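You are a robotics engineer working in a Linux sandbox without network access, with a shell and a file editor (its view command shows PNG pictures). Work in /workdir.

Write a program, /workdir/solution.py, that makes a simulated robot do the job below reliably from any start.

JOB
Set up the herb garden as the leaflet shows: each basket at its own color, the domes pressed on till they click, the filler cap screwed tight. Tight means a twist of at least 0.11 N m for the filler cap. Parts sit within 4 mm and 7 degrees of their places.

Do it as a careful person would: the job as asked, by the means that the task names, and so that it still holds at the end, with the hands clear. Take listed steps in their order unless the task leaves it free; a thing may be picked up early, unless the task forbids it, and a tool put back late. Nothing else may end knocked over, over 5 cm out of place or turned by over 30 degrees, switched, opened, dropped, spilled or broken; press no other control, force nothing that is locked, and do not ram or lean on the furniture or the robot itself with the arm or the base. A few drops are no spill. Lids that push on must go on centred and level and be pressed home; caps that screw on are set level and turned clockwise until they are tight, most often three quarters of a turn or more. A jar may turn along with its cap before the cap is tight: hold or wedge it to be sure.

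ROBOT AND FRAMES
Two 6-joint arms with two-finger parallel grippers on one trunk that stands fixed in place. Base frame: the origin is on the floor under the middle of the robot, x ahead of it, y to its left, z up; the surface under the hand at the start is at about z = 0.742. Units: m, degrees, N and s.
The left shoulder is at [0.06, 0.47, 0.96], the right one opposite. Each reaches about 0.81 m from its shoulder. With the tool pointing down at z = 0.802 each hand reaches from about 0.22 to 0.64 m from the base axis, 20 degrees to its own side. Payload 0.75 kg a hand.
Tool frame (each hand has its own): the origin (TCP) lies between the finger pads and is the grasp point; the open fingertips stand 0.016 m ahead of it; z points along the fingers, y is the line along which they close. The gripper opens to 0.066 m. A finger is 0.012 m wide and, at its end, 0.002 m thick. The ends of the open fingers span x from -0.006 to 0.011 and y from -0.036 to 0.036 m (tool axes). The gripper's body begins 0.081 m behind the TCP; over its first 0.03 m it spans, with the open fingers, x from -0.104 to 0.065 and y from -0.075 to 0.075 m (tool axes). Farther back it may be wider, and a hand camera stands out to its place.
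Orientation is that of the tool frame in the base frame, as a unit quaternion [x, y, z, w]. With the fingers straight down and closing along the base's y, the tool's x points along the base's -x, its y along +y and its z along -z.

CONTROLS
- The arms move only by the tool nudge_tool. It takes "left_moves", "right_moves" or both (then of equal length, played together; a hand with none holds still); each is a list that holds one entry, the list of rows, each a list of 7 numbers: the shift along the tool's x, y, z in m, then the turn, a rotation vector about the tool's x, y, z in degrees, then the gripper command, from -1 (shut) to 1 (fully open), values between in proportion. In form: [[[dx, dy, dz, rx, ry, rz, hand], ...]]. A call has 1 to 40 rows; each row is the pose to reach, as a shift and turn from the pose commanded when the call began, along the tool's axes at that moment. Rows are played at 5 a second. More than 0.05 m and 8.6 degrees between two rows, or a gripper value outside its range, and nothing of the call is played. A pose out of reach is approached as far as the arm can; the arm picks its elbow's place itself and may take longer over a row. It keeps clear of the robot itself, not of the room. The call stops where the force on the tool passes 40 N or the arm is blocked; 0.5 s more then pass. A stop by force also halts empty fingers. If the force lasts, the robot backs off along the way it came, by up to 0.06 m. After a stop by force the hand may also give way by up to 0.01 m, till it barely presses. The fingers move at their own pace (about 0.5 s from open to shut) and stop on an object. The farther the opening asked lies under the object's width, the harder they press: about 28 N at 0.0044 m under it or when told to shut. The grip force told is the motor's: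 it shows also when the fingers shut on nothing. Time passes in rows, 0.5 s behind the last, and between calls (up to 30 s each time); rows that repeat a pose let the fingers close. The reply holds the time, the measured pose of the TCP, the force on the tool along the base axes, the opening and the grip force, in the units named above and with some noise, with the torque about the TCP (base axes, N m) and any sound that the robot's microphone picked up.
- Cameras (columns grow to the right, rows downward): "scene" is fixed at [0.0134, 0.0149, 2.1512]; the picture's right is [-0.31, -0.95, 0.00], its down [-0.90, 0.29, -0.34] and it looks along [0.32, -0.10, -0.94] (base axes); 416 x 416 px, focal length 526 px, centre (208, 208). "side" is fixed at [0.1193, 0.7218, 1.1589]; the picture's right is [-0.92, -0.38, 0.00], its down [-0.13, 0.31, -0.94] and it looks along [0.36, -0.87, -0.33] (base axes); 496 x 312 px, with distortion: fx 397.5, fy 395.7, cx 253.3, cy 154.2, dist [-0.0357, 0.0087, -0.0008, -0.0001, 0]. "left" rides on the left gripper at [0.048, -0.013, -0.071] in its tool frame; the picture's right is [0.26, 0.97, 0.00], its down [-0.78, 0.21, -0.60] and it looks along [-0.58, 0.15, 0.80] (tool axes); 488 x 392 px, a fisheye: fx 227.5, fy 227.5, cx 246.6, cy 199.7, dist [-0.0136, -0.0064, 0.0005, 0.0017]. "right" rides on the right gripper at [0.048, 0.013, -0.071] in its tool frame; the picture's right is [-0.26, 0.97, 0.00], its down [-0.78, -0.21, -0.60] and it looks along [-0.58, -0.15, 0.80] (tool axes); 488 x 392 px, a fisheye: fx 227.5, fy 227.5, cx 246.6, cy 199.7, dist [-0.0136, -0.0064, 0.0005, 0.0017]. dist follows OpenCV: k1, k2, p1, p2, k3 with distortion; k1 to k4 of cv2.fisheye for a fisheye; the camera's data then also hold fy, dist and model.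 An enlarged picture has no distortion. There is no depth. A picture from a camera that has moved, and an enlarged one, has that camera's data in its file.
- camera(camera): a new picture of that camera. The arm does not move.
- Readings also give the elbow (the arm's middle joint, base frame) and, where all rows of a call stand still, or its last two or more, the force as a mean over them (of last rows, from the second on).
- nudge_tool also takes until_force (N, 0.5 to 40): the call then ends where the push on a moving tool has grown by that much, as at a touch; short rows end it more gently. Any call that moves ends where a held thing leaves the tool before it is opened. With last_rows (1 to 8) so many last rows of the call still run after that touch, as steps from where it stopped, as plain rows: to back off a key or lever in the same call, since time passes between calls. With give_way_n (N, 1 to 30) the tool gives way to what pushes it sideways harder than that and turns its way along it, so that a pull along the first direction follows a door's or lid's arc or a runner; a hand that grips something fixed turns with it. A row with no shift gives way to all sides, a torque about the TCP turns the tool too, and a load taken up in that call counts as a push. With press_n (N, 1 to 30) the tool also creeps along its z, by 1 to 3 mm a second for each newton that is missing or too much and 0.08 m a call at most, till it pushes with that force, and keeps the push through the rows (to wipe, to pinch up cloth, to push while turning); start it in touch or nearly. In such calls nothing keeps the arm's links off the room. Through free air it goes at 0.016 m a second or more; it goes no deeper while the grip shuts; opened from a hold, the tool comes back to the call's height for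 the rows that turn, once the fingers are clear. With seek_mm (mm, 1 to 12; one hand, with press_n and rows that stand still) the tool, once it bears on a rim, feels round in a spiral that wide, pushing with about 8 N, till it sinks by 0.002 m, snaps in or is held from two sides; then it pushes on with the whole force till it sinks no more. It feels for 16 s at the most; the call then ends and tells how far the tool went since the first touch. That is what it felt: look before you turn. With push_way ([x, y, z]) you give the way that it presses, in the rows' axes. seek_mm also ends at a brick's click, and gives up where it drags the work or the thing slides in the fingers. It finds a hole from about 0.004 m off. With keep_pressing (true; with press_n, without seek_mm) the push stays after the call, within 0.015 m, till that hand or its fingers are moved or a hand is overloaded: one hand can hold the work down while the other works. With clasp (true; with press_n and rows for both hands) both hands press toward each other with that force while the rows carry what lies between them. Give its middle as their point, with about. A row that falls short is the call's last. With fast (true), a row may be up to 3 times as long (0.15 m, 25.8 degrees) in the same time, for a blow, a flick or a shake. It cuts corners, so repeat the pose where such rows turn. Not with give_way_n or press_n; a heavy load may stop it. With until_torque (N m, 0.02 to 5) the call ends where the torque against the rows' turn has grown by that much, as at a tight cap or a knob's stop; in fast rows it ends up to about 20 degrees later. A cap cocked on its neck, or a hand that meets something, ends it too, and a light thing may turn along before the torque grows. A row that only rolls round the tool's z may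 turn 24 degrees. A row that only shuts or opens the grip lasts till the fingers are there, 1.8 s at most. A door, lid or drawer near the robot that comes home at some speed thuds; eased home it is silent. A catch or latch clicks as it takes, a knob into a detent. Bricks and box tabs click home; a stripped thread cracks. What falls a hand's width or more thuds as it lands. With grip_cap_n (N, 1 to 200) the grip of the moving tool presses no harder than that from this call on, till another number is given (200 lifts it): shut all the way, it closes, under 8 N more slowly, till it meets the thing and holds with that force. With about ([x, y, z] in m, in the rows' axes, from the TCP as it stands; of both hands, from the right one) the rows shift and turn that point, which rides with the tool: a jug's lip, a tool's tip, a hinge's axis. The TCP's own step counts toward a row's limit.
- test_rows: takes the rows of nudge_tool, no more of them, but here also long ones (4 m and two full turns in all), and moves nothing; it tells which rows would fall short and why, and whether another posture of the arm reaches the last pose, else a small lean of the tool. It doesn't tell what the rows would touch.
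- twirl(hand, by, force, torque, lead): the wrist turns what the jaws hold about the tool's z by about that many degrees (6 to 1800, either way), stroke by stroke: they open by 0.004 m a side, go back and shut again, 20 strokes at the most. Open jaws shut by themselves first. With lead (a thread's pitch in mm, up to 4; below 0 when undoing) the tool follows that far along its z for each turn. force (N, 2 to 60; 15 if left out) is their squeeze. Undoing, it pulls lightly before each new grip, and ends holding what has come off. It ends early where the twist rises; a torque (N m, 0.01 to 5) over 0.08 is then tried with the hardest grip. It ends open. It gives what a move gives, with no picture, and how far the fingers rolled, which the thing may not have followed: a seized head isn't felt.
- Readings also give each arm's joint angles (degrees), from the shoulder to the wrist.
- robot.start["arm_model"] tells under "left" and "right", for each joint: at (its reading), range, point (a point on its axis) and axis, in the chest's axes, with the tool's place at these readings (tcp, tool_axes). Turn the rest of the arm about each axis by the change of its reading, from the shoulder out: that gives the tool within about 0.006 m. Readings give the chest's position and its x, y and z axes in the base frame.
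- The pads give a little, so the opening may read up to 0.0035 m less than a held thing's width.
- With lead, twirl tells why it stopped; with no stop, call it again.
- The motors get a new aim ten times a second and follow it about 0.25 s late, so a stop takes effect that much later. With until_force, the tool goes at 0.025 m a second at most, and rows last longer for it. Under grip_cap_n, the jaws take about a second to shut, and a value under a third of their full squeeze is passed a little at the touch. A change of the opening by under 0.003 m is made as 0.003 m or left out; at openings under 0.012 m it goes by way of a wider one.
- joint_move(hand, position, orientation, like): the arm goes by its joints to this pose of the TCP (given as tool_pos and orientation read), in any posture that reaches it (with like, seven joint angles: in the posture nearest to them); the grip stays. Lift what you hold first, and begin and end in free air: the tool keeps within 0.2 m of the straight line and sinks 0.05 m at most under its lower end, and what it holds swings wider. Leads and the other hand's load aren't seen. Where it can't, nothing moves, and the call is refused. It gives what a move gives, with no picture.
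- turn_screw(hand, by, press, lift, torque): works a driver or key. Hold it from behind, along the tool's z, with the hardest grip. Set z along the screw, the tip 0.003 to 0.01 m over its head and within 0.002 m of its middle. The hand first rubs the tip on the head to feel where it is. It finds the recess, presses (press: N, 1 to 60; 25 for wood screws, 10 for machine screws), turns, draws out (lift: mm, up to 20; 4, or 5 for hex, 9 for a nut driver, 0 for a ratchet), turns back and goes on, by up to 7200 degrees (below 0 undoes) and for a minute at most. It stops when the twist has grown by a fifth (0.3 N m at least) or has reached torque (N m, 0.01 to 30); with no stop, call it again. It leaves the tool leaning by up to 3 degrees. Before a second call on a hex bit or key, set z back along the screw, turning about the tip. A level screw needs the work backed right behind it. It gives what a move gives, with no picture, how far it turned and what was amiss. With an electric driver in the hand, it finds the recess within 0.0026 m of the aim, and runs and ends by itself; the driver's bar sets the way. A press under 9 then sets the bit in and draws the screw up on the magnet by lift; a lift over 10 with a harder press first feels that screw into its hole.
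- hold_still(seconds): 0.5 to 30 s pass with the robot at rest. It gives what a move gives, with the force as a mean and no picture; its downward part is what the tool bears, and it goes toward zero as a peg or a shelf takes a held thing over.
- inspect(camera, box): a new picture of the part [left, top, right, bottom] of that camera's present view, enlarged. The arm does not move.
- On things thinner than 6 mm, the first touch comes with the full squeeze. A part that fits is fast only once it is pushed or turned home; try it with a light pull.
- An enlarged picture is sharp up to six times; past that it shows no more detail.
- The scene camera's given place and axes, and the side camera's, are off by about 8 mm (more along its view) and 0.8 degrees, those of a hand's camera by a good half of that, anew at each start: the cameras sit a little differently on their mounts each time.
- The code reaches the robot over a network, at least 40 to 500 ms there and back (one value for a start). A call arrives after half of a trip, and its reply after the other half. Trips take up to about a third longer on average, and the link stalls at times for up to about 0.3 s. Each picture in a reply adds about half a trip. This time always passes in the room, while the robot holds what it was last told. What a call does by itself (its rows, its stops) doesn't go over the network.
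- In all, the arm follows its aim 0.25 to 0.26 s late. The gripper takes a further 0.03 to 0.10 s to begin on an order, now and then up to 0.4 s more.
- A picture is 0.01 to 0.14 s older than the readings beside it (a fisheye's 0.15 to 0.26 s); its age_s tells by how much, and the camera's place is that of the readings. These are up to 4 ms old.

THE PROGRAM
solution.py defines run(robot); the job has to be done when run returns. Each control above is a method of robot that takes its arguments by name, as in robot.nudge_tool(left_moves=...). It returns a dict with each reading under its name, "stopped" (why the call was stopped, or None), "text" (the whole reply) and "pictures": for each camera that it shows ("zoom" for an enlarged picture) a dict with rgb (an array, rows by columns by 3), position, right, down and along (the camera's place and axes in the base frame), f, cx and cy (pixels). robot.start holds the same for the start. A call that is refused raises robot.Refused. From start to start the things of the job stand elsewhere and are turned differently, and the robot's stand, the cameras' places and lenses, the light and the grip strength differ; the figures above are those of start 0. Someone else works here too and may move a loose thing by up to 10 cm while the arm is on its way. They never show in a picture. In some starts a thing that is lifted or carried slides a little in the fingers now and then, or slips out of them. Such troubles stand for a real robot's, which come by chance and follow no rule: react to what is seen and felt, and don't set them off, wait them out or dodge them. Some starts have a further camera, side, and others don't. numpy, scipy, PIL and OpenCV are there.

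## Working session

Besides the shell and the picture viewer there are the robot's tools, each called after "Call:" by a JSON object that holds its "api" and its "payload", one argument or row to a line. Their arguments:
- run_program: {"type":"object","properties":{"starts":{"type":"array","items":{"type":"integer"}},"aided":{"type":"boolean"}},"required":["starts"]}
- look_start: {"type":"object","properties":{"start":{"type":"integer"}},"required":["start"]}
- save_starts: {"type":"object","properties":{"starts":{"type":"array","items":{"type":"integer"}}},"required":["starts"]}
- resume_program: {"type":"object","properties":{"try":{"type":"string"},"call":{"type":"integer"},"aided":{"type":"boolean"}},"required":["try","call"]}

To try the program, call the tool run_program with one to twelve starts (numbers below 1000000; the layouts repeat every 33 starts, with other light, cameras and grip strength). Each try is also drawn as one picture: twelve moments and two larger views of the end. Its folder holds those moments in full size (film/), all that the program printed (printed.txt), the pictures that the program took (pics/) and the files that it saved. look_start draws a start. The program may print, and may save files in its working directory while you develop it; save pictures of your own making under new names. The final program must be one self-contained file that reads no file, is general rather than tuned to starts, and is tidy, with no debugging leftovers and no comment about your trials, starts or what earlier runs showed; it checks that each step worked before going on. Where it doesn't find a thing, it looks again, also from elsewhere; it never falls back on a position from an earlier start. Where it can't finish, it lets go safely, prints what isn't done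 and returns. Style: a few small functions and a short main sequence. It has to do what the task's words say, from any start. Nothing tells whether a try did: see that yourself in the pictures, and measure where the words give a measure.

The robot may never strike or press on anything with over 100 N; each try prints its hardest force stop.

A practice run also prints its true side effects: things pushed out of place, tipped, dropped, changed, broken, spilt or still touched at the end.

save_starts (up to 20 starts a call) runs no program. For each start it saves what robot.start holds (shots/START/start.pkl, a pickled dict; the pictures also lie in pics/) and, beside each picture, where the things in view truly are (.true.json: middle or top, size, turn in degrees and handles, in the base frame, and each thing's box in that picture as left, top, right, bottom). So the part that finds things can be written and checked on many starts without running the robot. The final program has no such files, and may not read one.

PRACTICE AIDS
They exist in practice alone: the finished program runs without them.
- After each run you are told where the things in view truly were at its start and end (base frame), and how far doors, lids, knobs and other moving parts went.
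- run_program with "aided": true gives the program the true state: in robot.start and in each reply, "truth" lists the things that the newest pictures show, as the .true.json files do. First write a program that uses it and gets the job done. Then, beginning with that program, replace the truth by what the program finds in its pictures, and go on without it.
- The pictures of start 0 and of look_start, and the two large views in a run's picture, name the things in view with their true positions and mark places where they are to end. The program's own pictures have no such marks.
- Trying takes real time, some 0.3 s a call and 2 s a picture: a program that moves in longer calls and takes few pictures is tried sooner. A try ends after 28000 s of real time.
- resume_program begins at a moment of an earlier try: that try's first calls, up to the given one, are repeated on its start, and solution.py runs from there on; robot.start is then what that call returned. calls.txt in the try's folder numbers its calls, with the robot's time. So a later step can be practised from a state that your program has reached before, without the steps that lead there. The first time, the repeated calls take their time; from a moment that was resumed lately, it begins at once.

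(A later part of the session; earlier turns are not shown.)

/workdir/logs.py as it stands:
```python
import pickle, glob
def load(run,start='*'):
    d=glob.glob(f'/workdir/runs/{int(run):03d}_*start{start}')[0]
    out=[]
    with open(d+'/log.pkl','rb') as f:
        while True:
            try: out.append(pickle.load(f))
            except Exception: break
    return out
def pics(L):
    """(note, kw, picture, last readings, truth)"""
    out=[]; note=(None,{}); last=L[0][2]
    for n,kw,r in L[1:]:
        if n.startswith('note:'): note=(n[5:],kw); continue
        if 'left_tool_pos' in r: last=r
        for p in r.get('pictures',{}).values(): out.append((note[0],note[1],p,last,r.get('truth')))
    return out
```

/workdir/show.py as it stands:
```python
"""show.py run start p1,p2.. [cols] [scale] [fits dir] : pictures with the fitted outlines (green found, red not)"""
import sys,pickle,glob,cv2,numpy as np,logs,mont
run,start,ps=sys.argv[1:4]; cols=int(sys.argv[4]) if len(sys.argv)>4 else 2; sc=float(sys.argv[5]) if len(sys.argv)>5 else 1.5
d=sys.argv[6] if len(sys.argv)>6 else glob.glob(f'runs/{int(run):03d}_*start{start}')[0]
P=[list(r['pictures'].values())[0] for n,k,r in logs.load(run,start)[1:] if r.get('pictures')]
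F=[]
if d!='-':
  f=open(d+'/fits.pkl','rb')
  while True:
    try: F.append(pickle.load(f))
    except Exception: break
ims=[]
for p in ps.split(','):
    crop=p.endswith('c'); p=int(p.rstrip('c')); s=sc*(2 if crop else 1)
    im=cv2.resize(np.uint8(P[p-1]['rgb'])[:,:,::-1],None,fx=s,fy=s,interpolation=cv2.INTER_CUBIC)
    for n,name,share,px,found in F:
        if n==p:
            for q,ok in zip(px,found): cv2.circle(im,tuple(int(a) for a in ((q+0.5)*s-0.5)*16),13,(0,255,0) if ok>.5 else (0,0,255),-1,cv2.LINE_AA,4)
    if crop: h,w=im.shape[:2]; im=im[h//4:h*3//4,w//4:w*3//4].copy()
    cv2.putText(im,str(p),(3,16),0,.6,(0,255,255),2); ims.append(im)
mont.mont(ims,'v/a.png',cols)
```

Call:
{"api": "run_program", "payload": {
  "starts": [79,82,83,84,85,86,87,88,89,90,91,75]
}}

```text
start 79: the program crashed; ended at 820 s after 383 calls; force stops 0; side effects: none; picture: runs/035_start79/film.png
truly, at the start (base frame, m): herb garden tank middle [0.469, -0.151, 0.78], turned -98.0 degrees; garden pump middle [0.345, -0.334, 0.77], turned -39.0 degrees; herb garden deck middle [0.362, 0.138, 0.763], turned -104.0 degrees; green pod basket middle [0.318, -0.42, 0.772], turned -110.0 degrees; peat sponge middle [0.566, -0.216, 0.775], turned -124.0 degrees; yellow pod basket middle [0.267, -0.057, 0.772], turned -151.0 degrees; peat sponge middle [0.476, -0.358, 0.775], turned 79.0 degrees; blue pod basket middle [0.249, -0.393, 0.772], turned -33.0 degrees; peat sponge middle [0.607, -0.053, 0.775], turned 173.0 degrees; purple pod basket middle [0.238, -0.22, 0.772], turned -95.0 degrees; peat sponge middle [0.287, -0.294, 0.775], turned 72.0 degrees; orange pod basket middle [0.309, -0.189, 0.772], turned -177.0 degrees; peat sponge middle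 [0.555, -0.29, 0.775], turned 37.0 degrees; lamp post middle [0.256, -0.467, 0.755], turned -104.0 degrees; grow lamp middle [0.49, -0.499, 0.763], turned 20.0 degrees; filler cap middle [0.326, -0.254, 0.756], turned -14.0 degrees
truly, at the end (base frame, m): herb garden tank middle [0.468, -0.152, 0.78], turned -98.0 degrees; garden pump middle [0.489, -0.085, 0.776], turned 82.0 degrees; herb garden deck middle [0.455, -0.151, 0.823], turned -98.0 degrees; green pod basket middle [0.349, -0.017, 0.764], turned 154.0 degrees; peat sponge middle [0.566, -0.216, 0.775], turned -124.0 degrees; yellow pod basket middle [0.452, -0.093, 0.807], turned -176.0 degrees; peat sponge middle [0.476, -0.358, 0.775], turned 79.0 degrees; blue pod basket middle [0.444, -0.149, 0.807], turned 0.0 degrees; peat sponge middle [0.344, -0.02, 0.765], turned -60.0 degrees; purple pod basket middle [0.436, -0.206, 0.807], turned -72.0 degrees; peat sponge middle [0.287, -0.294, 0.775], turned 72.0 degrees; orange pod basket middle [0.426, -0.262, 0.807], turned 175.0 degrees; peat sponge middle [0.555, -0.29, 0.775], turned 37.0 degrees; lamp post middle [0.256, -0.467, 0.755], turned -104.0 degrees; grow lamp middle [0.49, -0.499, 0.763], turned 20.0 degrees; filler cap middle [0.473, -0.255, 0.827], turned -7.0 degrees
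^^^^^^^^^^^^
  File "solution.py", line 1991, in run
    attempt(install, bench, part, seat)
    ~~~~~~~^^^^^^^^^^^^^^^^^^^^^^^^^^^^
  File "solution.py", line 2074, in attempt
    _save(bench); log('STEP', a[0].name); return _attempt0(work, bench, *a)
                                                 ~~~~~~~~~^^^^^^^^^^^^^^^^^
  File "solution.py", line 1959, in attempt
    find_again(bench, part, *seat)
    ~~~~~~~~~~^^^^^^^^^^^^^^^^^^^^
  File "solution.py", line 2023, in g
    r = f(*a, **k); after(r, *a, **k); return r
  File "solution.py", line 1828, in find_again
    sweep(bench, [part])
    ~~~~~^^^^^^^^^^^^^^^
  File "solution.py", line 1506, in sweep
    bench.find([view], missing, wary)
    ~~~~~~~~~~^^^^^^^^^^^^^^^^^^^^^^^
  File "solution.py", line 1248, in find
    chart, fits = TableMap(views, self), []
                  ~~~~~~~~^^^^^^^^^^^^^
  File "solution.py", line 919, in __init__
    top = middle & (rgb[..., 1] >= np.percentile(rgb[middle, 1], 30))
                                   ~~~~~~~~~~~~~^^^^^^^^^^^^^^^^^^^^
    return _quantile_unchecked(
        a, q, axis, out, overwrite_input, method, keepdims, weights)
    return _ureduce(a,
                    func=_quantile_ureduce_func,
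    ...<5 lines>...
                    overwrite_input=overwrite_input,
                    method=method)
    r = func(a, **kwargs)
    result = _quantile(arr,
                       quantiles=q,
    ...<2 lines>...
                       out=out,
                       weights=wgt)
    slices_having_nans = np.isnan(arr[-1, ...])
                                  ~~~^^^^^^^^^
IndexError: index -1 is out of bounds for axis 0 with size 0

start 82: the program ran to its end; ended at 1443 s after 711 calls; force stops 0; side effects: none; picture: runs/035_start82/film.png
truly, at the start (base frame, m): herb garden tank middle [0.514, -0.18, 0.782], turned -92.0 degrees; garden pump middle [0.531, -0.385, 0.772], turned 83.0 degrees; herb garden deck middle [0.36, 0.064, 0.765], turned -98.0 degrees; green pod basket middle [0.406, -0.404, 0.774], turned 144.0 degrees; peat sponge middle [0.661, -0.176, 0.777], turned -136.0 degrees; yellow pod basket middle [0.333, -0.149, 0.774], turned 114.0 degrees; peat sponge middle [0.624, -0.244, 0.777], turned 94.0 degrees; blue pod basket middle [0.293, -0.345, 0.774], turned -91.0 degrees; peat sponge middle [0.318, -0.513, 0.777], turned 168.0 degrees; purple pod basket middle [0.354, -0.326, 0.774], turned 175.0 degrees; peat sponge middle [0.4, -0.261, 0.777], turned 15.0 degrees; orange pod basket middle [0.341, -0.228, 0.774], turned -75.0 degrees; peat sponge middle [0.4, -0.198, 0.777], turned -104.0 degrees; lamp post middle [0.387, -0.586, 0.757], turned -93.0 degrees; grow lamp middle [0.635, -0.521, 0.765], turned 8.0 degrees; filler cap middle [0.473, -0.413, 0.758], turned -105.0 degrees
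truly, at the end (base frame, m): herb garden tank middle [0.515, -0.179, 0.782], turned -91.0 degrees; garden pump middle [0.529, -0.109, 0.778], turned -91.0 degrees; herb garden deck middle [0.504, -0.179, 0.825], turned -91.0 degrees; green pod basket middle [0.496, -0.066, 0.809], turned -127.0 degrees; peat sponge middle [0.497, -0.066, 0.815], turned -151.0 degrees; yellow pod basket middle [0.494, -0.122, 0.809], turned 176.0 degrees; peat sponge middle [0.493, -0.18, 0.815], turned 92.0 degrees; blue pod basket middle [0.493, -0.18, 0.809], turned -93.0 degrees; peat sponge middle [0.49, -0.293, 0.815], turned -149.0 degrees; purple pod basket middle [0.492, -0.236, 0.809], turned -162.0 degrees; peat sponge middle [0.492, -0.236, 0.815], turned 41.0 degrees; orange pod basket middle [0.491, -0.292, 0.809], turned -91.0 degrees; peat sponge middle [0.494, -0.122, 0.815], turned -103.0 degrees; lamp post middle [0.569, -0.181, 0.86], turned 89.0 degrees; grow lamp middle [0.521, -0.179, 0.927], turned -91.0 degrees; filler cap middle [0.535, -0.28, 0.829], turned -76.0 degrees
purple basket: it is not where it was

start 83: the program ran to its end; ended at 1385 s after 730 calls; force stops 0; side effects: none; picture: runs/035_start83/film.png
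truly, at the start (base frame, m): herb garden tank middle [0.472, -0.098, 0.773], turned -95.0 degrees; garden pump middle [0.453, -0.294, 0.763], turned -103.0 degrees; herb garden deck middle [0.305, 0.157, 0.755], turned -93.0 degrees; green pod basket middle [0.336, -0.307, 0.765], turned -95.0 degrees; peat sponge middle [0.375, -0.06, 0.768], turned 111.0 degrees; yellow pod basket middle [0.298, -0.065, 0.765], turned -69.0 degrees; peat sponge middle [0.58, -0.053, 0.768], turned 70.0 degrees; blue pod basket middle [0.256, -0.305, 0.765], turned -113.0 degrees; peat sponge middle [0.52, -0.34, 0.768], turned -22.0 degrees; purple pod basket middle [0.239, -0.212, 0.765], turned -95.0 degrees; peat sponge middle [0.296, -0.514, 0.768], turned -87.0 degrees; orange pod basket middle [0.284, -0.156, 0.765], turned 89.0 degrees; peat sponge middle [0.49, -0.42, 0.768], turned 83.0 degrees; lamp post middle [0.307, -0.443, 0.748], turned -107.0 degrees; grow lamp middle [0.611, -0.451, 0.756], turned 87.0 degrees; filler cap middle [0.335, -0.238, 0.748], turned 10.0 degrees
truly, at the end (base frame, m): herb garden tank middle [0.472, -0.098, 0.773], turned -95.0 degrees; herb garden deck middle [0.461, -0.096, 0.815], turned -95.0 degrees; green pod basket middle [0.458, 0.02, 0.8], turned 121.0 degrees; peat sponge middle [0.452, -0.038, 0.806], turned 165.0 degrees; yellow pod basket middle [0.453, -0.039, 0.8], turned -90.0 degrees; peat sponge middle [0.458, 0.019, 0.806], turned 47.0 degrees; blue pod basket middle [0.449, -0.094, 0.8], turned -104.0 degrees; peat sponge middle [0.449, -0.094, 0.806], turned 18.0 degrees; purple pod basket middle [0.445, -0.151, 0.8], turned -71.0 degrees; peat sponge middle [0.442, -0.208, 0.806], turned -45.0 degrees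; orange pod basket middle [0.441, -0.208, 0.8], turned 86.0 degrees; peat sponge middle [0.445, -0.151, 0.806], turned 98.0 degrees; lamp post middle [0.526, -0.103, 0.85], turned 85.0 degrees; grow lamp middle [0.478, -0.098, 0.917], turned -95.0 degrees; filler cap middle [0.486, -0.198, 0.82], turned 12.0 degrees; pod dome middle [0.453, -0.039, 0.83], turned -126.0 degrees
lamp: it has shifted too far in the fingers

start 84: the program ran to its end; ended at 1329 s after 773 calls; force stops 0; side effects: none; picture: runs/035_start84/film.png
truly, at the start (base frame, m): herb garden tank middle [0.556, -0.159, 0.779], turned -87.0 degrees; garden pump middle [0.422, -0.586, 0.769], turned 61.0 degrees; herb garden deck middle [0.354, 0.094, 0.762], turned -87.0 degrees; green pod basket middle [0.437, -0.319, 0.771], turned 51.0 degrees; peat sponge middle [0.695, -0.248, 0.774], turned -84.0 degrees; yellow pod basket middle [0.388, -0.148, 0.771], turned 153.0 degrees; peat sponge middle [0.684, -0.083, 0.774], turned -72.0 degrees; blue pod basket middle [0.337, -0.358, 0.771], turned 4.0 degrees; peat sponge middle [0.409, -0.236, 0.774], turned 23.0 degrees; purple pod basket middle [0.34, -0.298, 0.771], turned -94.0 degrees; peat sponge middle [0.478, -0.564, 0.774], turned -108.0 degrees; orange pod basket middle [0.347, -0.219, 0.771], turned -96.0 degrees; peat sponge middle [0.457, -0.454, 0.774], turned -153.0 degrees; lamp post middle [0.447, -0.514, 0.754], turned -90.0 degrees; grow lamp middle [0.629, -0.489, 0.762], turned 82.0 degrees; filler cap middle [0.49, -0.401, 0.755], turned -105.0 degrees
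truly, at the end (base frame, m): herb garden tank middle [0.555, -0.159, 0.779], turned -88.0 degrees; garden pump middle [0.565, -0.089, 0.775], turned 92.0 degrees; herb garden deck middle [0.544, -0.158, 0.822], turned -88.0 degrees; green pod basket middle [0.529, -0.044, 0.806], turned 126.0 degrees; peat sponge middle [0.532, -0.159, 0.812], turned -112.0 degrees; yellow pod basket middle [0.529, -0.102, 0.806], turned 169.0 degrees; peat sponge middle [0.529, -0.043, 0.812], turned -118.0 degrees; blue pod basket middle [0.532, -0.159, 0.806], turned -53.0 degrees; peat sponge middle [0.529, -0.101, 0.812], turned 173.0 degrees; purple pod basket middle [0.535, -0.214, 0.806], turned -88.0 degrees; peat sponge middle [0.537, -0.271, 0.812], turned -59.0 degrees; orange pod basket middle [0.537, -0.271, 0.806], turned -93.0 degrees; peat sponge middle [0.536, -0.215, 0.812], turned -121.0 degrees; lamp post middle [0.609, -0.157, 0.857], turned 92.0 degrees; grow lamp middle [0.561, -0.158, 0.924], turned -88.0 degrees; filler cap middle [0.58, -0.257, 0.826], turned -58.0 degrees
purple basket: it does not show in its place
sponge: it does not show in its place

start 85: the program ran to its end; ended at 1227 s after 687 calls; force stops 0; side effects: none; picture: runs/035_start85/film.png
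truly, at the start (base frame, m): herb garden tank middle [0.477, -0.127, 0.766], turned -83.0 degrees; garden pump middle [0.398, -0.545, 0.756], turned 40.0 degrees; herb garden deck middle [0.281, 0.238, 0.748], turned -98.0 degrees; green pod basket middle [0.272, -0.341, 0.758], turned -114.0 degrees; peat sponge middle [0.396, -0.338, 0.761], turned 172.0 degrees; yellow pod basket middle [0.252, -0.041, 0.758], turned -178.0 degrees; peat sponge middle [0.306, -0.189, 0.761], turned -1.0 degrees; blue pod basket middle [0.253, -0.428, 0.758], turned 136.0 degrees; peat sponge middle [0.321, -0.244, 0.761], turned -37.0 degrees; purple pod basket middle [0.241, -0.222, 0.758], turned -130.0 degrees; peat sponge middle [0.336, -0.068, 0.761], turned -96.0 degrees; orange pod basket middle [0.254, -0.145, 0.758], turned 172.0 degrees; peat sponge middle [0.381, -0.484, 0.761], turned 161.0 degrees; lamp post middle [0.246, -0.515, 0.741], turned -99.0 degrees; grow lamp middle [0.508, -0.465, 0.748], turned -90.0 degrees; filler cap middle [0.375, -0.405, 0.741], turned 83.0 degrees
truly, at the end (base frame, m): herb garden tank middle [0.477, -0.127, 0.766], turned -82.0 degrees; garden pump middle [0.478, -0.056, 0.762], turned -82.0 degrees; herb garden deck middle [0.466, -0.129, 0.808], turned -82.0 degrees; green pod basket middle [0.438, -0.018, 0.793], turned 107.0 degrees; peat sponge middle [0.462, -0.186, 0.799], turned -179.0 degrees; yellow pod basket middle [0.445, -0.074, 0.793], turned 55.0 degrees; peat sponge middle [0.445, -0.074, 0.799], turned 67.0 degrees; blue pod basket middle [0.455, -0.131, 0.793], turned 160.0 degrees; peat sponge middle [0.455, -0.131, 0.799], turned -40.0 degrees; purple pod basket middle [0.462, -0.186, 0.793], turned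 -105.0 degrees; peat sponge middle [0.437, -0.019, 0.799], turned -101.0 degrees; orange pod basket middle [0.47, -0.243, 0.793], turned 134.0 degrees; peat sponge middle [0.47, -0.243, 0.799], turned 132.0 degrees; lamp post middle [0.53, -0.12, 0.843], turned -82.0 degrees; grow lamp middle [0.483, -0.126, 0.91], turned -82.0 degrees; filler cap middle [0.512, -0.224, 0.812], turned 90.0 degrees

start 86: the program ran to its end; ended at 1242 s after 733 calls; force stops 0; side effects: none; picture: runs/035_start86/film.png
truly, at the start (base frame, m): herb garden tank middle [0.46, 0.03, 0.772], turned -81.0 degrees; garden pump middle [0.455, -0.19, 0.762], turned -64.0 degrees; herb garden deck middle [0.248, 0.217, 0.755], turned -74.0 degrees; green pod basket middle [0.416, -0.307, 0.764], turned -111.0 degrees; peat sponge middle [0.404, -0.195, 0.767], turned -37.0 degrees; yellow pod basket middle [0.267, 0.004, 0.764], turned 19.0 degrees; peat sponge middle [0.547, -0.148, 0.767], turned -107.0 degrees; blue pod basket middle [0.346, -0.193, 0.764], turned -88.0 degrees; peat sponge middle [0.283, -0.21, 0.767], turned 153.0 degrees; purple pod basket middle [0.263, -0.121, 0.764], turned -71.0 degrees; peat sponge middle [0.329, -0.117, 0.767], turned -167.0 degrees; orange pod basket middle [0.342, -0.045, 0.764], turned 179.0 degrees; peat sponge middle [0.59, -0.134, 0.767], turned -83.0 degrees; lamp post middle [0.367, -0.39, 0.747], turned -88.0 degrees; grow lamp middle [0.664, -0.299, 0.755], turned -73.0 degrees; filler cap middle [0.536, -0.261, 0.748], turned -104.0 degrees
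truly, at the end (base frame, m): herb garden tank middle [0.463, 0.031, 0.772], turned -80.0 degrees; garden pump middle [0.463, 0.102, 0.768], turned 100.0 degrees; herb garden deck middle [0.452, 0.028, 0.815], turned -80.0 degrees; green pod basket middle [0.422, 0.139, 0.799], turned -20.0 degrees; peat sponge middle [0.449, -0.031, 0.805], turned -50.0 degrees; yellow pod basket middle [0.429, 0.083, 0.799], turned 27.0 degrees; peat sponge middle [0.44, 0.026, 0.805], turned -112.0 degrees; blue pod basket middle [0.44, 0.026, 0.799], turned -18.0 degrees; peat sponge middle [0.462, -0.087, 0.805], turned -178.0 degrees; purple pod basket middle [0.449, -0.031, 0.799], turned -114.0 degrees; peat sponge middle [0.421, 0.139, 0.805], turned -135.0 degrees; orange pod basket middle [0.461, -0.087, 0.799], turned 172.0 degrees; peat sponge middle [0.429, 0.083, 0.805], turned -25.0 degrees; lamp post middle [0.516, 0.04, 0.85], turned -80.0 degrees; grow lamp middle [0.468, 0.031, 0.917], turned -80.0 degrees; filler cap middle [0.501, -0.065, 0.819], turned -94.0 degrees

start 87: the program ran to its end; ended at 1251 s after 729 calls; force stops 0; side effects: none; picture: runs/035_start87/film.png
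truly, at the start (base frame, m): herb garden tank middle [0.529, -0.058, 0.766], turned -89.0 degrees; garden pump middle [0.291, -0.459, 0.756], turned -173.0 degrees; herb garden deck middle [0.364, 0.251, 0.748], turned -85.0 degrees; green pod basket middle [0.297, -0.233, 0.758], turned -83.0 degrees; peat sponge middle [0.419, -0.033, 0.761], turned -36.0 degrees; yellow pod basket middle [0.351, 0.021, 0.758], turned -7.0 degrees; peat sponge middle [0.546, 0.187, 0.761], turned 165.0 degrees; blue pod basket middle [0.31, -0.333, 0.758], turned -34.0 degrees; peat sponge middle [0.646, -0.216, 0.761], turned 40.0 degrees; purple pod basket middle [0.328, -0.168, 0.758], turned -104.0 degrees; peat sponge middle [0.435, -0.356, 0.761], turned 175.0 degrees; orange pod basket middle [0.29, -0.08, 0.758], turned -100.0 degrees; peat sponge middle [0.644, -0.166, 0.761], turned -40.0 degrees; lamp post middle [0.377, -0.406, 0.741], turned -86.0 degrees; grow lamp middle [0.576, -0.388, 0.749], turned -88.0 degrees; filler cap middle [0.387, -0.235, 0.741], turned -138.0 degrees
truly, at the end (base frame, m): herb garden tank middle [0.528, -0.059, 0.766], turned -89.0 degrees; garden pump middle [0.539, 0.011, 0.762], turned 92.0 degrees; herb garden deck middle [0.516, -0.058, 0.808], turned -89.0 degrees; green pod basket middle [0.504, 0.057, 0.793], turned 87.0 degrees; peat sponge middle [0.504, -0.001, 0.799], turned -47.0 degrees; yellow pod basket middle [0.505, -0.001, 0.793], turned -17.0 degrees; peat sponge middle [0.503, 0.057, 0.799], turned 153.0 degrees; blue pod basket middle [0.504, -0.059, 0.793], turned 178.0 degrees; peat sponge middle [0.505, -0.115, 0.799], turned 54.0 degrees; purple pod basket middle [0.504, -0.115, 0.793], turned -143.0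 degrees; peat sponge middle [0.505, -0.171, 0.799], turned -175.0 degrees; orange pod basket middle [0.504, -0.171, 0.793], turned -130.0 degrees; peat sponge middle [0.504, -0.059, 0.799], turned -12.0 degrees; lamp post middle [0.581, -0.058, 0.843], turned 91.0 degrees; grow lamp middle [0.533, -0.058, 0.91], turned -89.0 degrees; filler cap middle [0.55, -0.158, 0.813], turned 148.0 degrees
green basket: the fingers did not close on it

start 88: the program ran to its end; ended at 1420 s after 776 calls; force stops 0; side effects: none; picture: runs/035_start88/film.png
truly, at the start (base frame, m): herb garden tank middle [0.46, -0.057, 0.763], turned -84.0 degrees; garden pump middle [0.415, -0.263, 0.753], turned -52.0 degrees; herb garden deck middle [0.279, 0.194, 0.746], turned -84.0 degrees; green pod basket middle [0.281, -0.27, 0.755], turned 173.0 degrees; peat sponge middle [0.523, -0.253, 0.758], turned -88.0 degrees; yellow pod basket middle [0.258, -0.014, 0.755], turned -98.0 degrees; peat sponge middle [0.336, -0.372, 0.758], turned -83.0 degrees; blue pod basket middle [0.241, -0.359, 0.755], turned -43.0 degrees; peat sponge middle [0.569, 0.148, 0.758], turned 72.0 degrees; purple pod basket middle [0.254, -0.187, 0.755], turned -79.0 degrees; peat sponge middle [0.349, -0.079, 0.758], turned -164.0 degrees; orange pod basket middle [0.329, -0.003, 0.755], turned -116.0 degrees; peat sponge middle [0.344, -0.126, 0.758], turned 48.0 degrees; lamp post middle [0.33, -0.465, 0.738], turned -102.0 degrees; grow lamp middle [0.59, -0.381, 0.746], turned 174.0 degrees; filler cap middle [0.412, -0.329, 0.739], turned 16.0 degrees
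truly, at the end (base frame, m): herb garden tank middle [0.459, -0.057, 0.763], turned -84.0 degrees; garden pump middle [0.463, 0.014, 0.759], turned 97.0 degrees; herb garden deck middle [0.447, -0.057, 0.806], turned -84.0 degrees; green pod basket middle [0.425, 0.057, 0.79], turned -12.0 degrees; peat sponge middle [0.442, -0.115, 0.796], turned -71.0 degrees; yellow pod basket middle [0.429, -0.001, 0.79], turned -122.0 degrees; peat sponge middle [0.447, -0.172, 0.796], turned -51.0 degrees; blue pod basket middle [0.435, -0.058, 0.79], turned 78.0 degrees; peat sponge middle [0.426, 0.056, 0.796], turned 42.0 degrees; purple pod basket middle [0.441, -0.114, 0.79], turned -131.0 degrees; peat sponge middle [0.43, 0.0, 0.796], turned -174.0 degrees; orange pod basket middle [0.448, -0.171, 0.79], turned -122.0 degrees; peat sponge middle [0.436, -0.058, 0.796], turned 35.0 degrees; lamp post middle [0.512, -0.051, 0.84], turned 96.0 degrees; grow lamp middle [0.464, -0.056, 0.907], turned -84.0 degrees; filler cap middle [0.49, -0.153, 0.81], turned 40.0 degrees
dome: it has shifted too far in the fingers
dome: it does not go down

start 89: the program ran to its end; ended at 1222 s after 735 calls; force stops 1, the hardest at 41 N; side effects: none; picture: runs/035_start89/film.png
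truly, at the start (base frame, m): herb garden tank middle [0.447, -0.083, 0.764], turned -82.0 degrees; garden pump middle [0.351, -0.522, 0.754], turned 154.0 degrees; herb garden deck middle [0.251, 0.113, 0.747], turned -79.0 degrees; green pod basket middle [0.311, -0.303, 0.756], turned -65.0 degrees; peat sponge middle [0.565, 0.152, 0.759], turned -76.0 degrees; yellow pod basket middle [0.319, -0.091, 0.756], turned -149.0 degrees; peat sponge middle [0.469, 0.13, 0.759], turned 78.0 degrees; blue pod basket middle [0.288, -0.377, 0.756], turned -149.0 degrees; peat sponge middle [0.55, -0.014, 0.759], turned 112.0 degrees; purple pod basket middle [0.295, -0.23, 0.756], turned 63.0 degrees; peat sponge middle [0.377, -0.297, 0.759], turned -107.0 degrees; orange pod basket middle [0.233, -0.131, 0.756], turned -76.0 degrees; peat sponge middle [0.35, -0.378, 0.759], turned 114.0 degrees; lamp post middle [0.371, -0.462, 0.739], turned -82.0 degrees; grow lamp middle [0.603, -0.396, 0.747], turned -169.0 degrees; filler cap middle [0.41, -0.381, 0.74], turned 44.0 degrees
truly, at the end (base frame, m): herb garden tank middle [0.448, -0.083, 0.764], turned -83.0 degrees; garden pump middle [0.451, -0.012, 0.76], turned 98.0 degrees; herb garden deck middle [0.436, -0.083, 0.807], turned -83.0 degrees; green pod basket middle [0.411, 0.029, 0.791], turned 21.0 degrees; peat sponge middle [0.411, 0.029, 0.797], turned -91.0 degrees; yellow pod basket middle [0.417, -0.029, 0.791], turned -157.0 degrees; peat sponge middle [0.417, -0.029, 0.797], turned 116.0 degrees; blue pod basket middle [0.425, -0.084, 0.791], turned -110.0 degrees; peat sponge middle [0.424, -0.084, 0.797], turned 61.0 degrees; purple pod basket middle [0.432, -0.14, 0.791], turned 56.0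 degrees; peat sponge middle [0.432, -0.141, 0.797], turned -97.0 degrees; orange pod basket middle [0.438, -0.196, 0.791], turned -29.0 degrees; peat sponge middle [0.438, -0.197, 0.797], turned 147.0 degrees; lamp post middle [0.501, -0.077, 0.842], turned -83.0 degrees; grow lamp middle [0.453, -0.082, 0.909], turned -83.0 degrees; filler cap middle [0.481, -0.179, 0.811], turned 66.0 degrees
pump: it is not where it was
filler cap: stopped in row 3 (right hand): the force on the tool passed its limit at 41 N (the readings are from after the stop); the commanded pose is now the measured one
post: stopped in row 5 (right hand): the held thing left the tool; the commanded pose is now the measured one

start 90: the program ran to its end; ended at 1088 s after 679 calls; force stops 0; side effects: none; picture: runs/035_start90/film.png
truly, at the start (base frame, m): herb garden tank middle [0.448, -0.107, 0.763], turned -91.0 degrees; garden pump middle [0.413, -0.552, 0.753], turned 104.0 degrees; herb garden deck middle [0.313, 0.241, 0.746], turned 92.0 degrees; green pod basket middle [0.24, -0.307, 0.755], turned -88.0 degrees; peat sponge middle [0.563, -0.036, 0.758], turned -177.0 degrees; yellow pod basket middle [0.324, 0.011, 0.755], turned 52.0 degrees; peat sponge middle [0.334, -0.19, 0.758], turned 105.0 degrees; blue pod basket middle [0.234, -0.381, 0.755], turned 154.0 degrees; peat sponge middle [0.582, -0.094, 0.758], turned 151.0 degrees; purple pod basket middle [0.335, -0.296, 0.755], turned -87.0 degrees; peat sponge middle [0.561, -0.209, 0.758], turned -74.0 degrees; orange pod basket middle [0.29, -0.112, 0.755], turned -128.0 degrees; peat sponge middle [0.295, -0.395, 0.758], turned 59.0 degrees; lamp post middle [0.291, -0.529, 0.738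], turned -113.0 degrees; grow lamp middle [0.573, -0.455, 0.746], turned 121.0 degrees; filler cap middle [0.411, -0.482, 0.739], turned 5.0 degrees
truly, at the end (base frame, m): herb garden tank middle [0.448, -0.106, 0.763], turned -91.0 degrees; garden pump middle [0.459, -0.038, 0.759], turned -91.0 degrees; herb garden deck middle [0.437, -0.107, 0.806], turned -91.0 degrees; green pod basket middle [0.425, 0.008, 0.79], turned 89.0 degrees; peat sponge middle [0.425, 0.009, 0.796], turned -150.0 degrees; yellow pod basket middle [0.424, -0.049, 0.79], turned 51.0 degrees; peat sponge middle [0.425, -0.108, 0.796], turned 148.0 degrees; blue pod basket middle [0.426, -0.108, 0.79], turned 155.0 degrees; peat sponge middle [0.424, -0.049, 0.796], turned 166.0 degrees; purple pod basket middle [0.424, -0.163, 0.79], turned -73.0 degrees; peat sponge middle [0.423, -0.164, 0.796], turned -85.0 degrees; orange pod basket middle [0.424, -0.22, 0.79], turned -144.0 degrees; peat sponge middle [0.425, -0.219, 0.796], turned 73.0 degrees; lamp post middle [0.501, -0.107, 0.84], turned -91.0 degrees; grow lamp middle [0.454, -0.107, 0.907], turned -91.0 degrees; filler cap middle [0.469, -0.207, 0.81], turned 35.0 degrees

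start 91: the program ran to its end; ended at 1570 s after 725 calls; force stops 0; side effects: none; picture: runs/035_start91/film.png
truly, at the start (base frame, m): herb garden tank middle [0.491, -0.022, 0.775], turned -111.0 degrees; garden pump middle [0.41, -0.229, 0.765], turned 126.0 degrees; herb garden deck middle [0.291, 0.264, 0.758], turned 93.0 degrees; green pod basket middle [0.345, -0.294, 0.767], turned -82.0 degrees; peat sponge middle [0.271, -0.266, 0.77], turned 44.0 degrees; yellow pod basket middle [0.243, 0.014, 0.767], turned -86.0 degrees; peat sponge middle [0.322, -0.028, 0.77], turned -89.0 degrees; blue pod basket middle [0.259, -0.346, 0.767], turned -6.0 degrees; peat sponge middle [0.32, -0.11, 0.77], turned -95.0 degrees; purple pod basket middle [0.258, -0.154, 0.767], turned 144.0 degrees; peat sponge middle [0.297, 0.037, 0.77], turned 11.0 degrees; orange pod basket middle [0.244, -0.085, 0.767], turned -91.0 degrees; peat sponge middle [0.248, 0.075, 0.77], turned 32.0 degrees; lamp post middle [0.36, -0.438, 0.75], turned -68.0 degrees; grow lamp middle [0.535, -0.372, 0.758], turned -93.0 degrees; filler cap middle [0.424, -0.326, 0.751], turned -80.0 degrees
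truly, at the end (base frame, m): herb garden tank middle [0.491, -0.022, 0.775], turned -111.0 degrees; garden pump middle [0.526, 0.039, 0.771], turned 69.0 degrees; herb garden deck middle [0.48, -0.017, 0.818], turned -111.0 degrees; green pod basket middle [0.509, 0.094, 0.802], turned -27.0 degrees; peat sponge middle [0.43, -0.12, 0.808], turned 35.0 degrees; yellow pod basket middle [0.488, 0.042, 0.802], turned -4.0 degrees; peat sponge middle [0.468, -0.013, 0.808], turned -121.0 degrees; blue pod basket middle [0.467, -0.013, 0.802], turned -76.0 degrees; peat sponge middle [0.45, -0.066, 0.808], turned -89.0 degrees; purple pod basket middle [0.449, -0.067, 0.802], turned 102.0 degrees; peat sponge middle [0.488, 0.042, 0.808], turned 30.0 degrees; orange pod basket middle [0.43, -0.119, 0.802], turned -70.0 degrees; peat sponge middle [0.508, 0.094, 0.808], turned 105.0 degrees; lamp post middle [0.54, -0.041, 0.853], turned -111.0 degrees; grow lamp middle [0.495, -0.025, 0.92], turned -111.0 degrees; filler cap middle [0.475, -0.122, 0.822], turned -56.0 degrees

start 75: the program ran to its end; ended at 1271 s after 674 calls; force stops 0; side effects: none; picture: runs/035_start75/film.png
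truly, at the start (base frame, m): herb garden tank middle [0.492, -0.246, 0.776], turned -100.0 degrees; garden pump middle [0.635, -0.301, 0.766], turned 8.0 degrees; herb garden deck middle [0.365, 0.052, 0.759], turned -102.0 degrees; green pod basket middle [0.33, -0.404, 0.768], turned -109.0 degrees; peat sponge middle [0.556, -0.015, 0.771], turned -40.0 degrees; yellow pod basket middle [0.348, -0.181, 0.768], turned -6.0 degrees; peat sponge middle [0.606, -0.193, 0.771], turned 68.0 degrees; blue pod basket middle [0.344, -0.482, 0.768], turned -1.0 degrees; peat sponge middle [0.47, -0.427, 0.771], turned 83.0 degrees; purple pod basket middle [0.375, -0.256, 0.768], turned -81.0 degrees; peat sponge middle [0.63, -0.376, 0.771], turned -72.0 degrees; orange pod basket middle [0.282, -0.288, 0.768], turned -158.0 degrees; peat sponge middle [0.339, -0.343, 0.771], turned -98.0 degrees; lamp post middle [0.304, -0.626, 0.751], turned -79.0 degrees; grow lamp middle [0.558, -0.603, 0.759], turned 150.0 degrees; filler cap middle [0.413, -0.501, 0.752], turned -91.0 degrees
truly, at the end (base frame, m): herb garden tank middle [0.492, -0.246, 0.776], turned -100.0 degrees; garden pump middle [0.517, -0.179, 0.772], turned -100.0 degrees; herb garden deck middle [0.481, -0.243, 0.819], turned -100.0 degrees; green pod basket middle [0.49, -0.128, 0.803], turned -57.0 degrees; peat sponge middle [0.489, -0.129, 0.809], turned -10.0 degrees; yellow pod basket middle [0.479, -0.183, 0.803], turned -10.0 degrees; peat sponge middle [0.48, -0.184, 0.809], turned 89.0 degrees; blue pod basket middle [0.469, -0.24, 0.803], turned 32.0 degrees; peat sponge middle [0.449, -0.351, 0.809], turned 25.0 degrees; purple pod basket middle [0.46, -0.296, 0.803], turned -51.0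 degrees; peat sponge middle [0.46, -0.296, 0.809], turned -67.0 degrees; orange pod basket middle [0.449, -0.352, 0.803], turned 170.0 degrees; peat sponge middle [0.47, -0.239, 0.809], turned -109.0 degrees; lamp post middle [0.544, -0.256, 0.854], turned -100.0 degrees; grow lamp middle [0.497, -0.247, 0.921], turned -100.0 degrees; filler cap middle [0.495, -0.347, 0.823], turned -71.0 degrees
```

```bash
cd /workdir; sed -n '/STEP sponge/,$p' runs/035_start79/dev.txt | grep -v "fit .* \(dome\|cap\|deck\|tank\|pump\|yellow\|blue\|purple\|orange\)" | sed 's/  */ /g' | cut -c1-150 | head -110; grep -A40 "STEP green" runs/035_start79/dev.txt | grep "LOWER\|PLACED\|PLAN" | cut -c1-150
```

```text
 255 544 p95 STEP sponge
 255 544 p95 PLAN sponge [ 0.61 -0.05] right tilt 30 width 0.023600000000000003 stop None
 256 549 p95 travel right [ 0.6 -0.06 0.86] miss [-2.49 0.39 -1.77] q [ 37. 57. 41. 3. 52. -11.]
 257 549 p96 fit right sponge 0.99 76 m 1.50 [-1. -0.7 -0.4 0. -0. -0. ]
 258 552 p96 line right miss [-0.96 -0.99 -2.61] [-0.3 0.62 0.01] F [-12.8, -8.9, 1.6] w 34.0 ()
 259 554 p96 line right miss [-0.17 0.13 -1.48] [0.09 0.34 0.24] F [1.7, 1.6, 2.6] w 34.0 0
 260 554 p97 fit right sponge 0.98 76 m 1.64 [ 0.1 0.1 -0.2 -0. -0. -0. ]
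 261 558 p97 grip (0, 6) w 19.9 5.7
 263 560 p98 fit right sponge 0.99 64 m 1.52 [-1.2 1. 2.6 0.1 -0. 0. ]
 264 564 p98 travel right [ 0.46 -0.04 0.91] miss [ 1.39 0.58 -1.15] q [ 41. 36. 70. 22. 54. -52.]
 265 564 p99 fit right sponge 0.98 65 m 1.52 [ 0.3 -0.2 0.2 -0.2 -0. 0. ]
 265 564 p99 fit right green basket 0.81 88 m 1.34 [ 0.3 0. 0.1 -0. 0.1 -0. ]
 266 567 p99 line right miss [-0.87 0.58 -0.12] [-0.04 0.09 -0.2 ] F [1.6, 1.4, 4.1] w 19.9 (None,)
 267 567 p100 fit right sponge 0.98 64 m 1.50 [-0.1 0.1 -0. 0.1 0.1 0. ]
 267 567 p100 fit right green basket 0.90 78 m 1.49 [ 0.1 0. -0. 0. 0. -0. ]
 267 567 p100 LOWER 51 beside 0.9 above 51.0 [-0.7 -0.4 51. 0. -0. -0. ] ()
 268 570 p100 line right miss [-0.39 -1.32 -1.31] [-0.04 -0. 0.11] F [1.0, 1.9, 3.4] w 19.9 (0,)
 269 570 p101 fit right sponge 0.99 50 m 1.43 [ 1.1 -0.2 0.2 -0.1 -0.7 -1.4]
 269 570 p101 fit right green basket 0.92 76 m 1.55 [ 0.1 0.1 0.1 -0. 0. -0. ]
 269 570 p101 LOWER 41 beside 2.0 above 39.9 [ 2.1 -0.1 39.9 -0.1 -0.7 0.2] (0,)
 270 572 p101 line right miss [ 0.34 -0.71 1.3 ] [ 0.03 -0.34 -0.14] F [1.6, 1.8, 3.0] w 19.9 (0,)
 271 572 p102 fit right sponge 0.97 33 m 1.30 [ 0. -0. -0. -0. -0. -0.]
 271 572 p102 fit right green basket 0.93 56 m 1.50 [ 0.3 0.8 0.1 -0.2 0. -0. ]
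 271 572 p102 LOWER 9 beside 1.1 above 10.4 [ 0.3 0.5 10.4 0.3 0.1 0.1] (0,)
 272 580 p102 grip (0.029900000000000003,) w 22.1 0.0
 274 583 p103 fit right green basket 0.38 73 m 0.37 [-0.1 -0.3 0. 0.1 -0. 0. ]
 274 583 p103 fit right sponge 0.44 36 m 0.21 [ 0.4 -0.5 -0.8 1. 2.4 -0. ]
 274 583 p103 TROUBLE it does not show in its place
 277 589 p103 travel right [ 0.45 -0.1 0.88] miss [-1.8 2.24 -1.44] q [ 35. 29. 92. 38. 41. -74.]
 278 589 p104 fit right green basket 0.20 78 m -0.22 [-0.1 0.1 0.2 -0. -0. -0. ]
 279 594 p104 travel right [ 0.42 -0.09 0.88] miss [0.14 0.29 0.24] q [ 48. 22. 104. -1. 19. -0.]
 280 594 p105 fit right green basket 0.15 78 m -0.43 [-0.1 0.1 0.2 -0.1 -0. -0. ]
 280 594 p105 fit right sponge 0.32 39 m -0.19 [-0.7 -0.9 0.3 1.6 -4.1 0. ]
 281 599 p105 travel right [ 0.4 -0.05 0.88] miss [ 1.23 -0.65 1.26] q [ 61. 29. 91. -42. 42. 74.]
 282 599 p106 fit right green basket 0.11 77 m -0.80 [-0. 0.1 0.2 -0.1 -0. -0. ]
 282 599 p106 fit right sponge 0.34 40 m -0.08 [-0. 1.2 5.9 -4.8 -0.9 0. ]
 283 607 p106 travel right [ 0.21 -0.58 1.08] miss [ 2.79 -0.65 -0.09] q [-35. -33. 116. -2. 97. -1.]
 294 620 p116 travel right [ 0.45 -0.1 0.88] miss [ 0.01 -3.33 -0.06] q [ 35. 29. 92. 38. 41. -75.]
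 295 620 p117 fit right green basket 0.20 78 m -0.20 [-0.1 0.1 0.2 -0. -0.1 -0. ]
 296 625 p117 travel right [ 0.42 -0.08 0.88] miss [-0.83 -1.07 1.44] q [ 48. 22. 104. -2. 19. 1.]
 297 625 p118 fit right green basket 0.16 78 m -0.49 [-0.1 0.1 0.3 -0.1 -0. -0. ]
 297 625 p118 fit right sponge 0.43 39 m -0.03 [-0.9 -0.6 0.6 0.8 -5.4 0. ]
 298 630 p118 travel right [ 0.4 -0.05 0.88] miss [-0.37 -0.19 -0.28] q [ 61. 29. 91. -42. 42. 75.]
 299 630 p119 fit right green basket 0.12 78 m -0.67 [ 0. 0.1 0.2 -0.1 0. -0. ]
 299 630 p119 fit right sponge 0.61 40 m 0.46 [-0.8 0.9 7. -2.7 -2.3 0. ]
 300 634 p119 travel right [ 0.43 -0.07 0.88] miss [-1.11 -0.77 0.55] q [48. 30. 82. -2. 47. 1.]
 302 638 p120 travel right [ 0.38 -0.12 0.93] miss [1.47 1.93 3.01] q [ 48. 9. 112. -2. 24. 0.]
 304 644 p121 travel right [ 0.29 -0.58 0.99] miss [-0.44 3.19 -3.57] q [-23. -11. 117. -2. 84. 0.]
 306 649 p122 travel right [ 0.53 -0.55 0.99] miss [ 1.32 -2.47 -0.13] q [ -9. 33. 55. -2. 102. 0.]
 308 653 p123 travel right [ 0.5 -0.29 0.99] miss [ 0.3 -0.92 0.94] q [ 23. 32. 56. -2. 101. 0.]
 310 657 p124 travel right [ 0.38 -0.12 0.99] miss [-0.24 -0.09 -4.22] q [ 48. 32. 57. -2. 100. 0.]
 312 661 p125 travel right [ 0.24 -0.15 0.99] miss [2.01 0.03 1.43] q [61. 9. 93. -2. 89. 0.]
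 314 666 p126 travel right [ 0.26 -0.35 0.99] miss [-0.45 0.3 -2.62] q [ 32. -16. 121. -2. 85. 1.]
 316 671 p127 travel right [ 0.21 -0.58 1.08] miss [-1.84 1.09 0.65] q [-35. -34. 117. -2. 97. -2.]
 317 674 p127 travel left [0.29 0.58 0.99] miss [2.77 1.53 1.04] q [ 26. -8. 113. -6. 88. -2.]
 319 678 p128 travel left [0.52 0.54 0.99] miss [-0.85 -3.06 7.17] q [ 11. 31. 57. -6. 104. -1.]
 321 682 p129 travel left [0.49 0.29 0.99] miss [-0.47 0.91 -1.61] q [-20. 32. 57. -5. 104. -0.]
 323 686 p130 travel left [0.38 0.13 0.99] miss [-2.78 -0.75 3.27] q [-45. 31. 57. -5. 104. -0.]
 325 691 p131 travel left [0.24 0.15 0.99] miss [-1.01 -0.88 -4.68] q [-57. 10. 93. -5. 92. 0.]
 327 695 p132 travel left [0.26 0.35 0.99] miss [-0.32 -1.54 0.42] q [-28. -15. 120. -5. 87. 1.]
 329 701 p133 travel left [0.21 0.58 1.08] miss [-1.03 -0.74 1.89] q [ 36. -31. 115. -6. 99. -1.]
 330 705 p133 travel right [ 0.3 -0.62 0.9 ] miss [ 0.97 -0.14 1. ] q [-42. 6. 118. 15. 76. 36.]
 332 709 p134 travel right [ 0.54 -0.58 0.9 ] miss [-4.46 0.06 -5.64] q [-20. 43. 58. 17. 95. 48.]
 334 714 p135 travel right [ 0.53 -0.3 0.9 ] miss [ 0.93 -0.93 2.12] q [13. 44. 55. 17. 97. 51.]
 336 720 p136 travel right [ 0.41 -0.12 0.9 ] miss [-1.98 -0.56 -1.02] q [38. 43. 57. 17. 96. 50.]
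 338 723 p137 travel right [ 0.28 -0.15 0.9 ] miss [ 2.76 -0.07 -1.55] q [47. 23. 92. 16. 83. 41.]
 340 727 p138 travel right [ 0.29 -0.37 0.9 ] miss [ 0.42 0.54 -0.62] q [ 12. 2. 124. 15. 75. 33.]
 342 732 p139 travel right [ 0.21 -0.58 1.08] miss [-0.68 1.91 -0.25] q [-35. -34. 117. -2. 97. -1.]
 343 736 p139 travel left [0.3 0.62 0.9 ] miss [-3.21 1.78 1.68] q [ 44. 7. 115. -22. 79. -37.]
 345 740 p140 travel left [0.53 0.57 0.9 ] miss [-3.03 -0.4 -3.16] q [ 22. 43. 58. -24. 99. -50.]
 347 744 p141 travel left [0.51 0.3 0.9 ] miss [ 3.82 -2.32 2.38] q [-11. 43. 56. -25. 99. -51.]
 349 748 p142 travel left [0.4 0.12 0.9 ] miss [ 0. 2.29 -0.53] q [-35. 43. 56. -24. 100. -50.]
 351 752 p143 travel left [0.28 0.15 0.9 ] miss [ 1.91 0.25 -1.44] q [-43. 24. 91. -23. 87. -41.]
 353 756 p144 travel left [0.29 0.37 0.9 ] miss [ 2.06 -0.21 0.18] q [ -9. 3. 121. -22. 79. -34.]
 355 761 p145 travel left [0.21 0.58 1.08] miss [-0.58 -1.05 1.39] q [ 36. -31. 115. -6. 99. -1.]
 356 767 p145 travel right [ 0.43 -0.07 0.88] miss [-0.06 3.08 -2.46] q [48. 31. 82. -2. 47. 1.]
 358 771 p146 travel right [ 0.38 -0.12 0.93] miss [ 0.6 -0.8 1.32] q [ 48. 8. 113. -2. 24. 0.]
 359 771 p147 fit right sponge 0.67 62 m 0.11 [-0.4 -0.5 2.7 0. -1.5 0. ]
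 359 771 p147 FOUND sponge table [0.85 0.55 0.76] [0. 1. 0.07]
 359 771 p147 TROUBLE no grip reaches both the part and its place
 362 781 p147 travel right [ 0.21 -0.58 1.08] miss [-1.52 -0.25 -0.14] q [-36. -34. 117. -2. 97. -2.]
 373 794 p157 travel right [ 0.45 -0.1 0.88] miss [-3.12 0.6 -2.38] q [ 35. 29. 93. 38. 40. -74.]
 374 794 p158 fit right green basket 0.20 78 m -0.40 [-0.1 0.2 0.2 -0.1 -0.1 -0. ]
 375 798 p158 travel right [ 0.42 -0.08 0.88] miss [1.2 0.08 0.05] q [ 48. 22. 104. -3. 19. 1.]
 376 798 p159 fit right green basket 0.18 78 m -0.40 [-0.1 -0. 0.2 -0. -0.1 0. ]
 376 798 p159 fit right sponge 0.37 39 m -0.01 [-0.8 -1. 0.6 1.3 -4. 0. ]
 377 803 p159 travel right [ 0.4 -0.05 0.88] miss [ 0.33 -0.76 0.75] q [ 61. 29. 91. -42. 42. 75.]
 378 803 p160 fit right green basket 0.12 79 m -0.75 [ 0. 0.1 0.2 -0.1 0. -0. ]
 378 803 p160 fit right sponge 0.59 42 m 0.47 [-0.8 0.7 8.4 -1.4 -1.4 0. ]
 379 810 p160 travel right [ 0.21 -0.58 1.08] miss [-0.35 0.94 1.15] q [-35. -33. 116. -2. 97. -1.]
 380 816 p160 travel left [0.67 0.53 0.83] miss [-0.51 -3.98 2.16] q [ 7. 50. 57. -6. 55. -1.]
 382 819 p161 travel left [0.71 0.54 0.87] miss [-3.41 1.46 -4.56] q [ 8. 48. 58. -6. 42. -1.]
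 383 819 p162 END cpu 81
 160  375 p55 PLAN green basket [ 0.32 -0.42] right tilt -10 width 0.031 stop None
 172  399 p60  LOWER 40 beside 0.3 above 38.8 [ 0.1 -0.  38.8  0.2  0.1 -0.3] ()
 174  402 p61  LOWER 30 beside 1.1 above 28.7 [ 0.6 -1.1 28.7 -0.   0.  -0.3] (0,)
 176  405 p62  LOWER -0 beside 0.6 above 0.3 [ 0.3 -0.1  0.3 -0.5 -0.3  0.1] (0,)
 179  410 p63 PLACED green basket [0.  0.4 0.1 0.  0.  0.1]
 179  410 p63 PLAN yellow basket [ 0.27 -0.06] right tilt -0 width 0.031 stop None
```

```bash
cd /workdir; cat > t.py <<'E'
import logs,numpy as np
L=logs.load(35,79)
for i in range(266,278):
    n,k,r=L[i]
    if n=='nudge_tool': print(i,r['t'],len(k['right_moves'][0]),np.round(k['right_moves'][0][-1],4),k['grip_cap_n'],r['right_grip_width'],r['right_grasp_force'],r['right_tool_pos'],r['right_wrist_force'])
    else: print(i,n,r.get('t'),r.get('right_grip_width'))
E
python3 t.py; python3 shw.py 3 1 35:79:101c,102c,103r,104r,105r,107r; grep -h "grip (0\.0[0-9]*,)" runs/03[45]*/dev.txt | awk '{gsub(/[(),]/,"",$5); d=$5*1000-$7; if (d>2) print}' | head -20
```

```text
266 567.1 5 [ 0.0098  0.0012  0.0181  0.1999  0.0173 -0.091  -1.    ] 6 0.0199 5.5 [0.4585, -0.0367, 0.8868] [1.6, 1.4, 4.1]
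267 camera None None
268 569.6 4 [ 0.0061 -0.0021  0.0081  0.04    0.0766  0.1627 -1.    ] 6 0.0199 5.4 [0.4588, -0.0385, 0.8755] [1.0, 1.9, 3.4]
269 camera None None
270 572.5 5 [ 0.014   0.002   0.029  -0.0975 -0.6236 -0.2205 -1.    ] 6 0.0199 5.4 [0.4592, -0.0371, 0.846] [1.6, 1.8, 3.0]
271 camera None None
272 580.5 3 [ 0.      0.      0.      0.      0.      0.     -0.0939] 200 0.0221 0.0 [0.4597, -0.0369, 0.8469] [-0.8, 0.2, 0.2]
273 582.8 7 [-0.0343 -0.0065 -0.0564  2.0444 -1.8784 -0.8075 -0.0939] 200 0.0221 0.1 [0.4589, -0.0384, 0.8876] [4.3, 3.0, -2.9]
274 camera None None
275 585.8 5 [-0.0139 -0.0006 -0.0278  0.0423  0.0092 -0.339  -0.0939] 200 0.0221 0.0 [0.4597, -0.0395, 0.9174] [-0.7, -0.6, -4.1]
276 joint_move 587.0 0.0222
277 589.4 7 [ 7.8300e-02  4.9000e-03  1.8600e-02 -5.3770e-01 -5.7388e+00 -2.3500e-01
  1.0000e+00] 200 0.0658 0.1 [0.4478, -0.0976, 0.8739] [2.1, 1.1, 2.4]
272 580 p102 grip 0.029900000000000003 w 22.1 0.0
```

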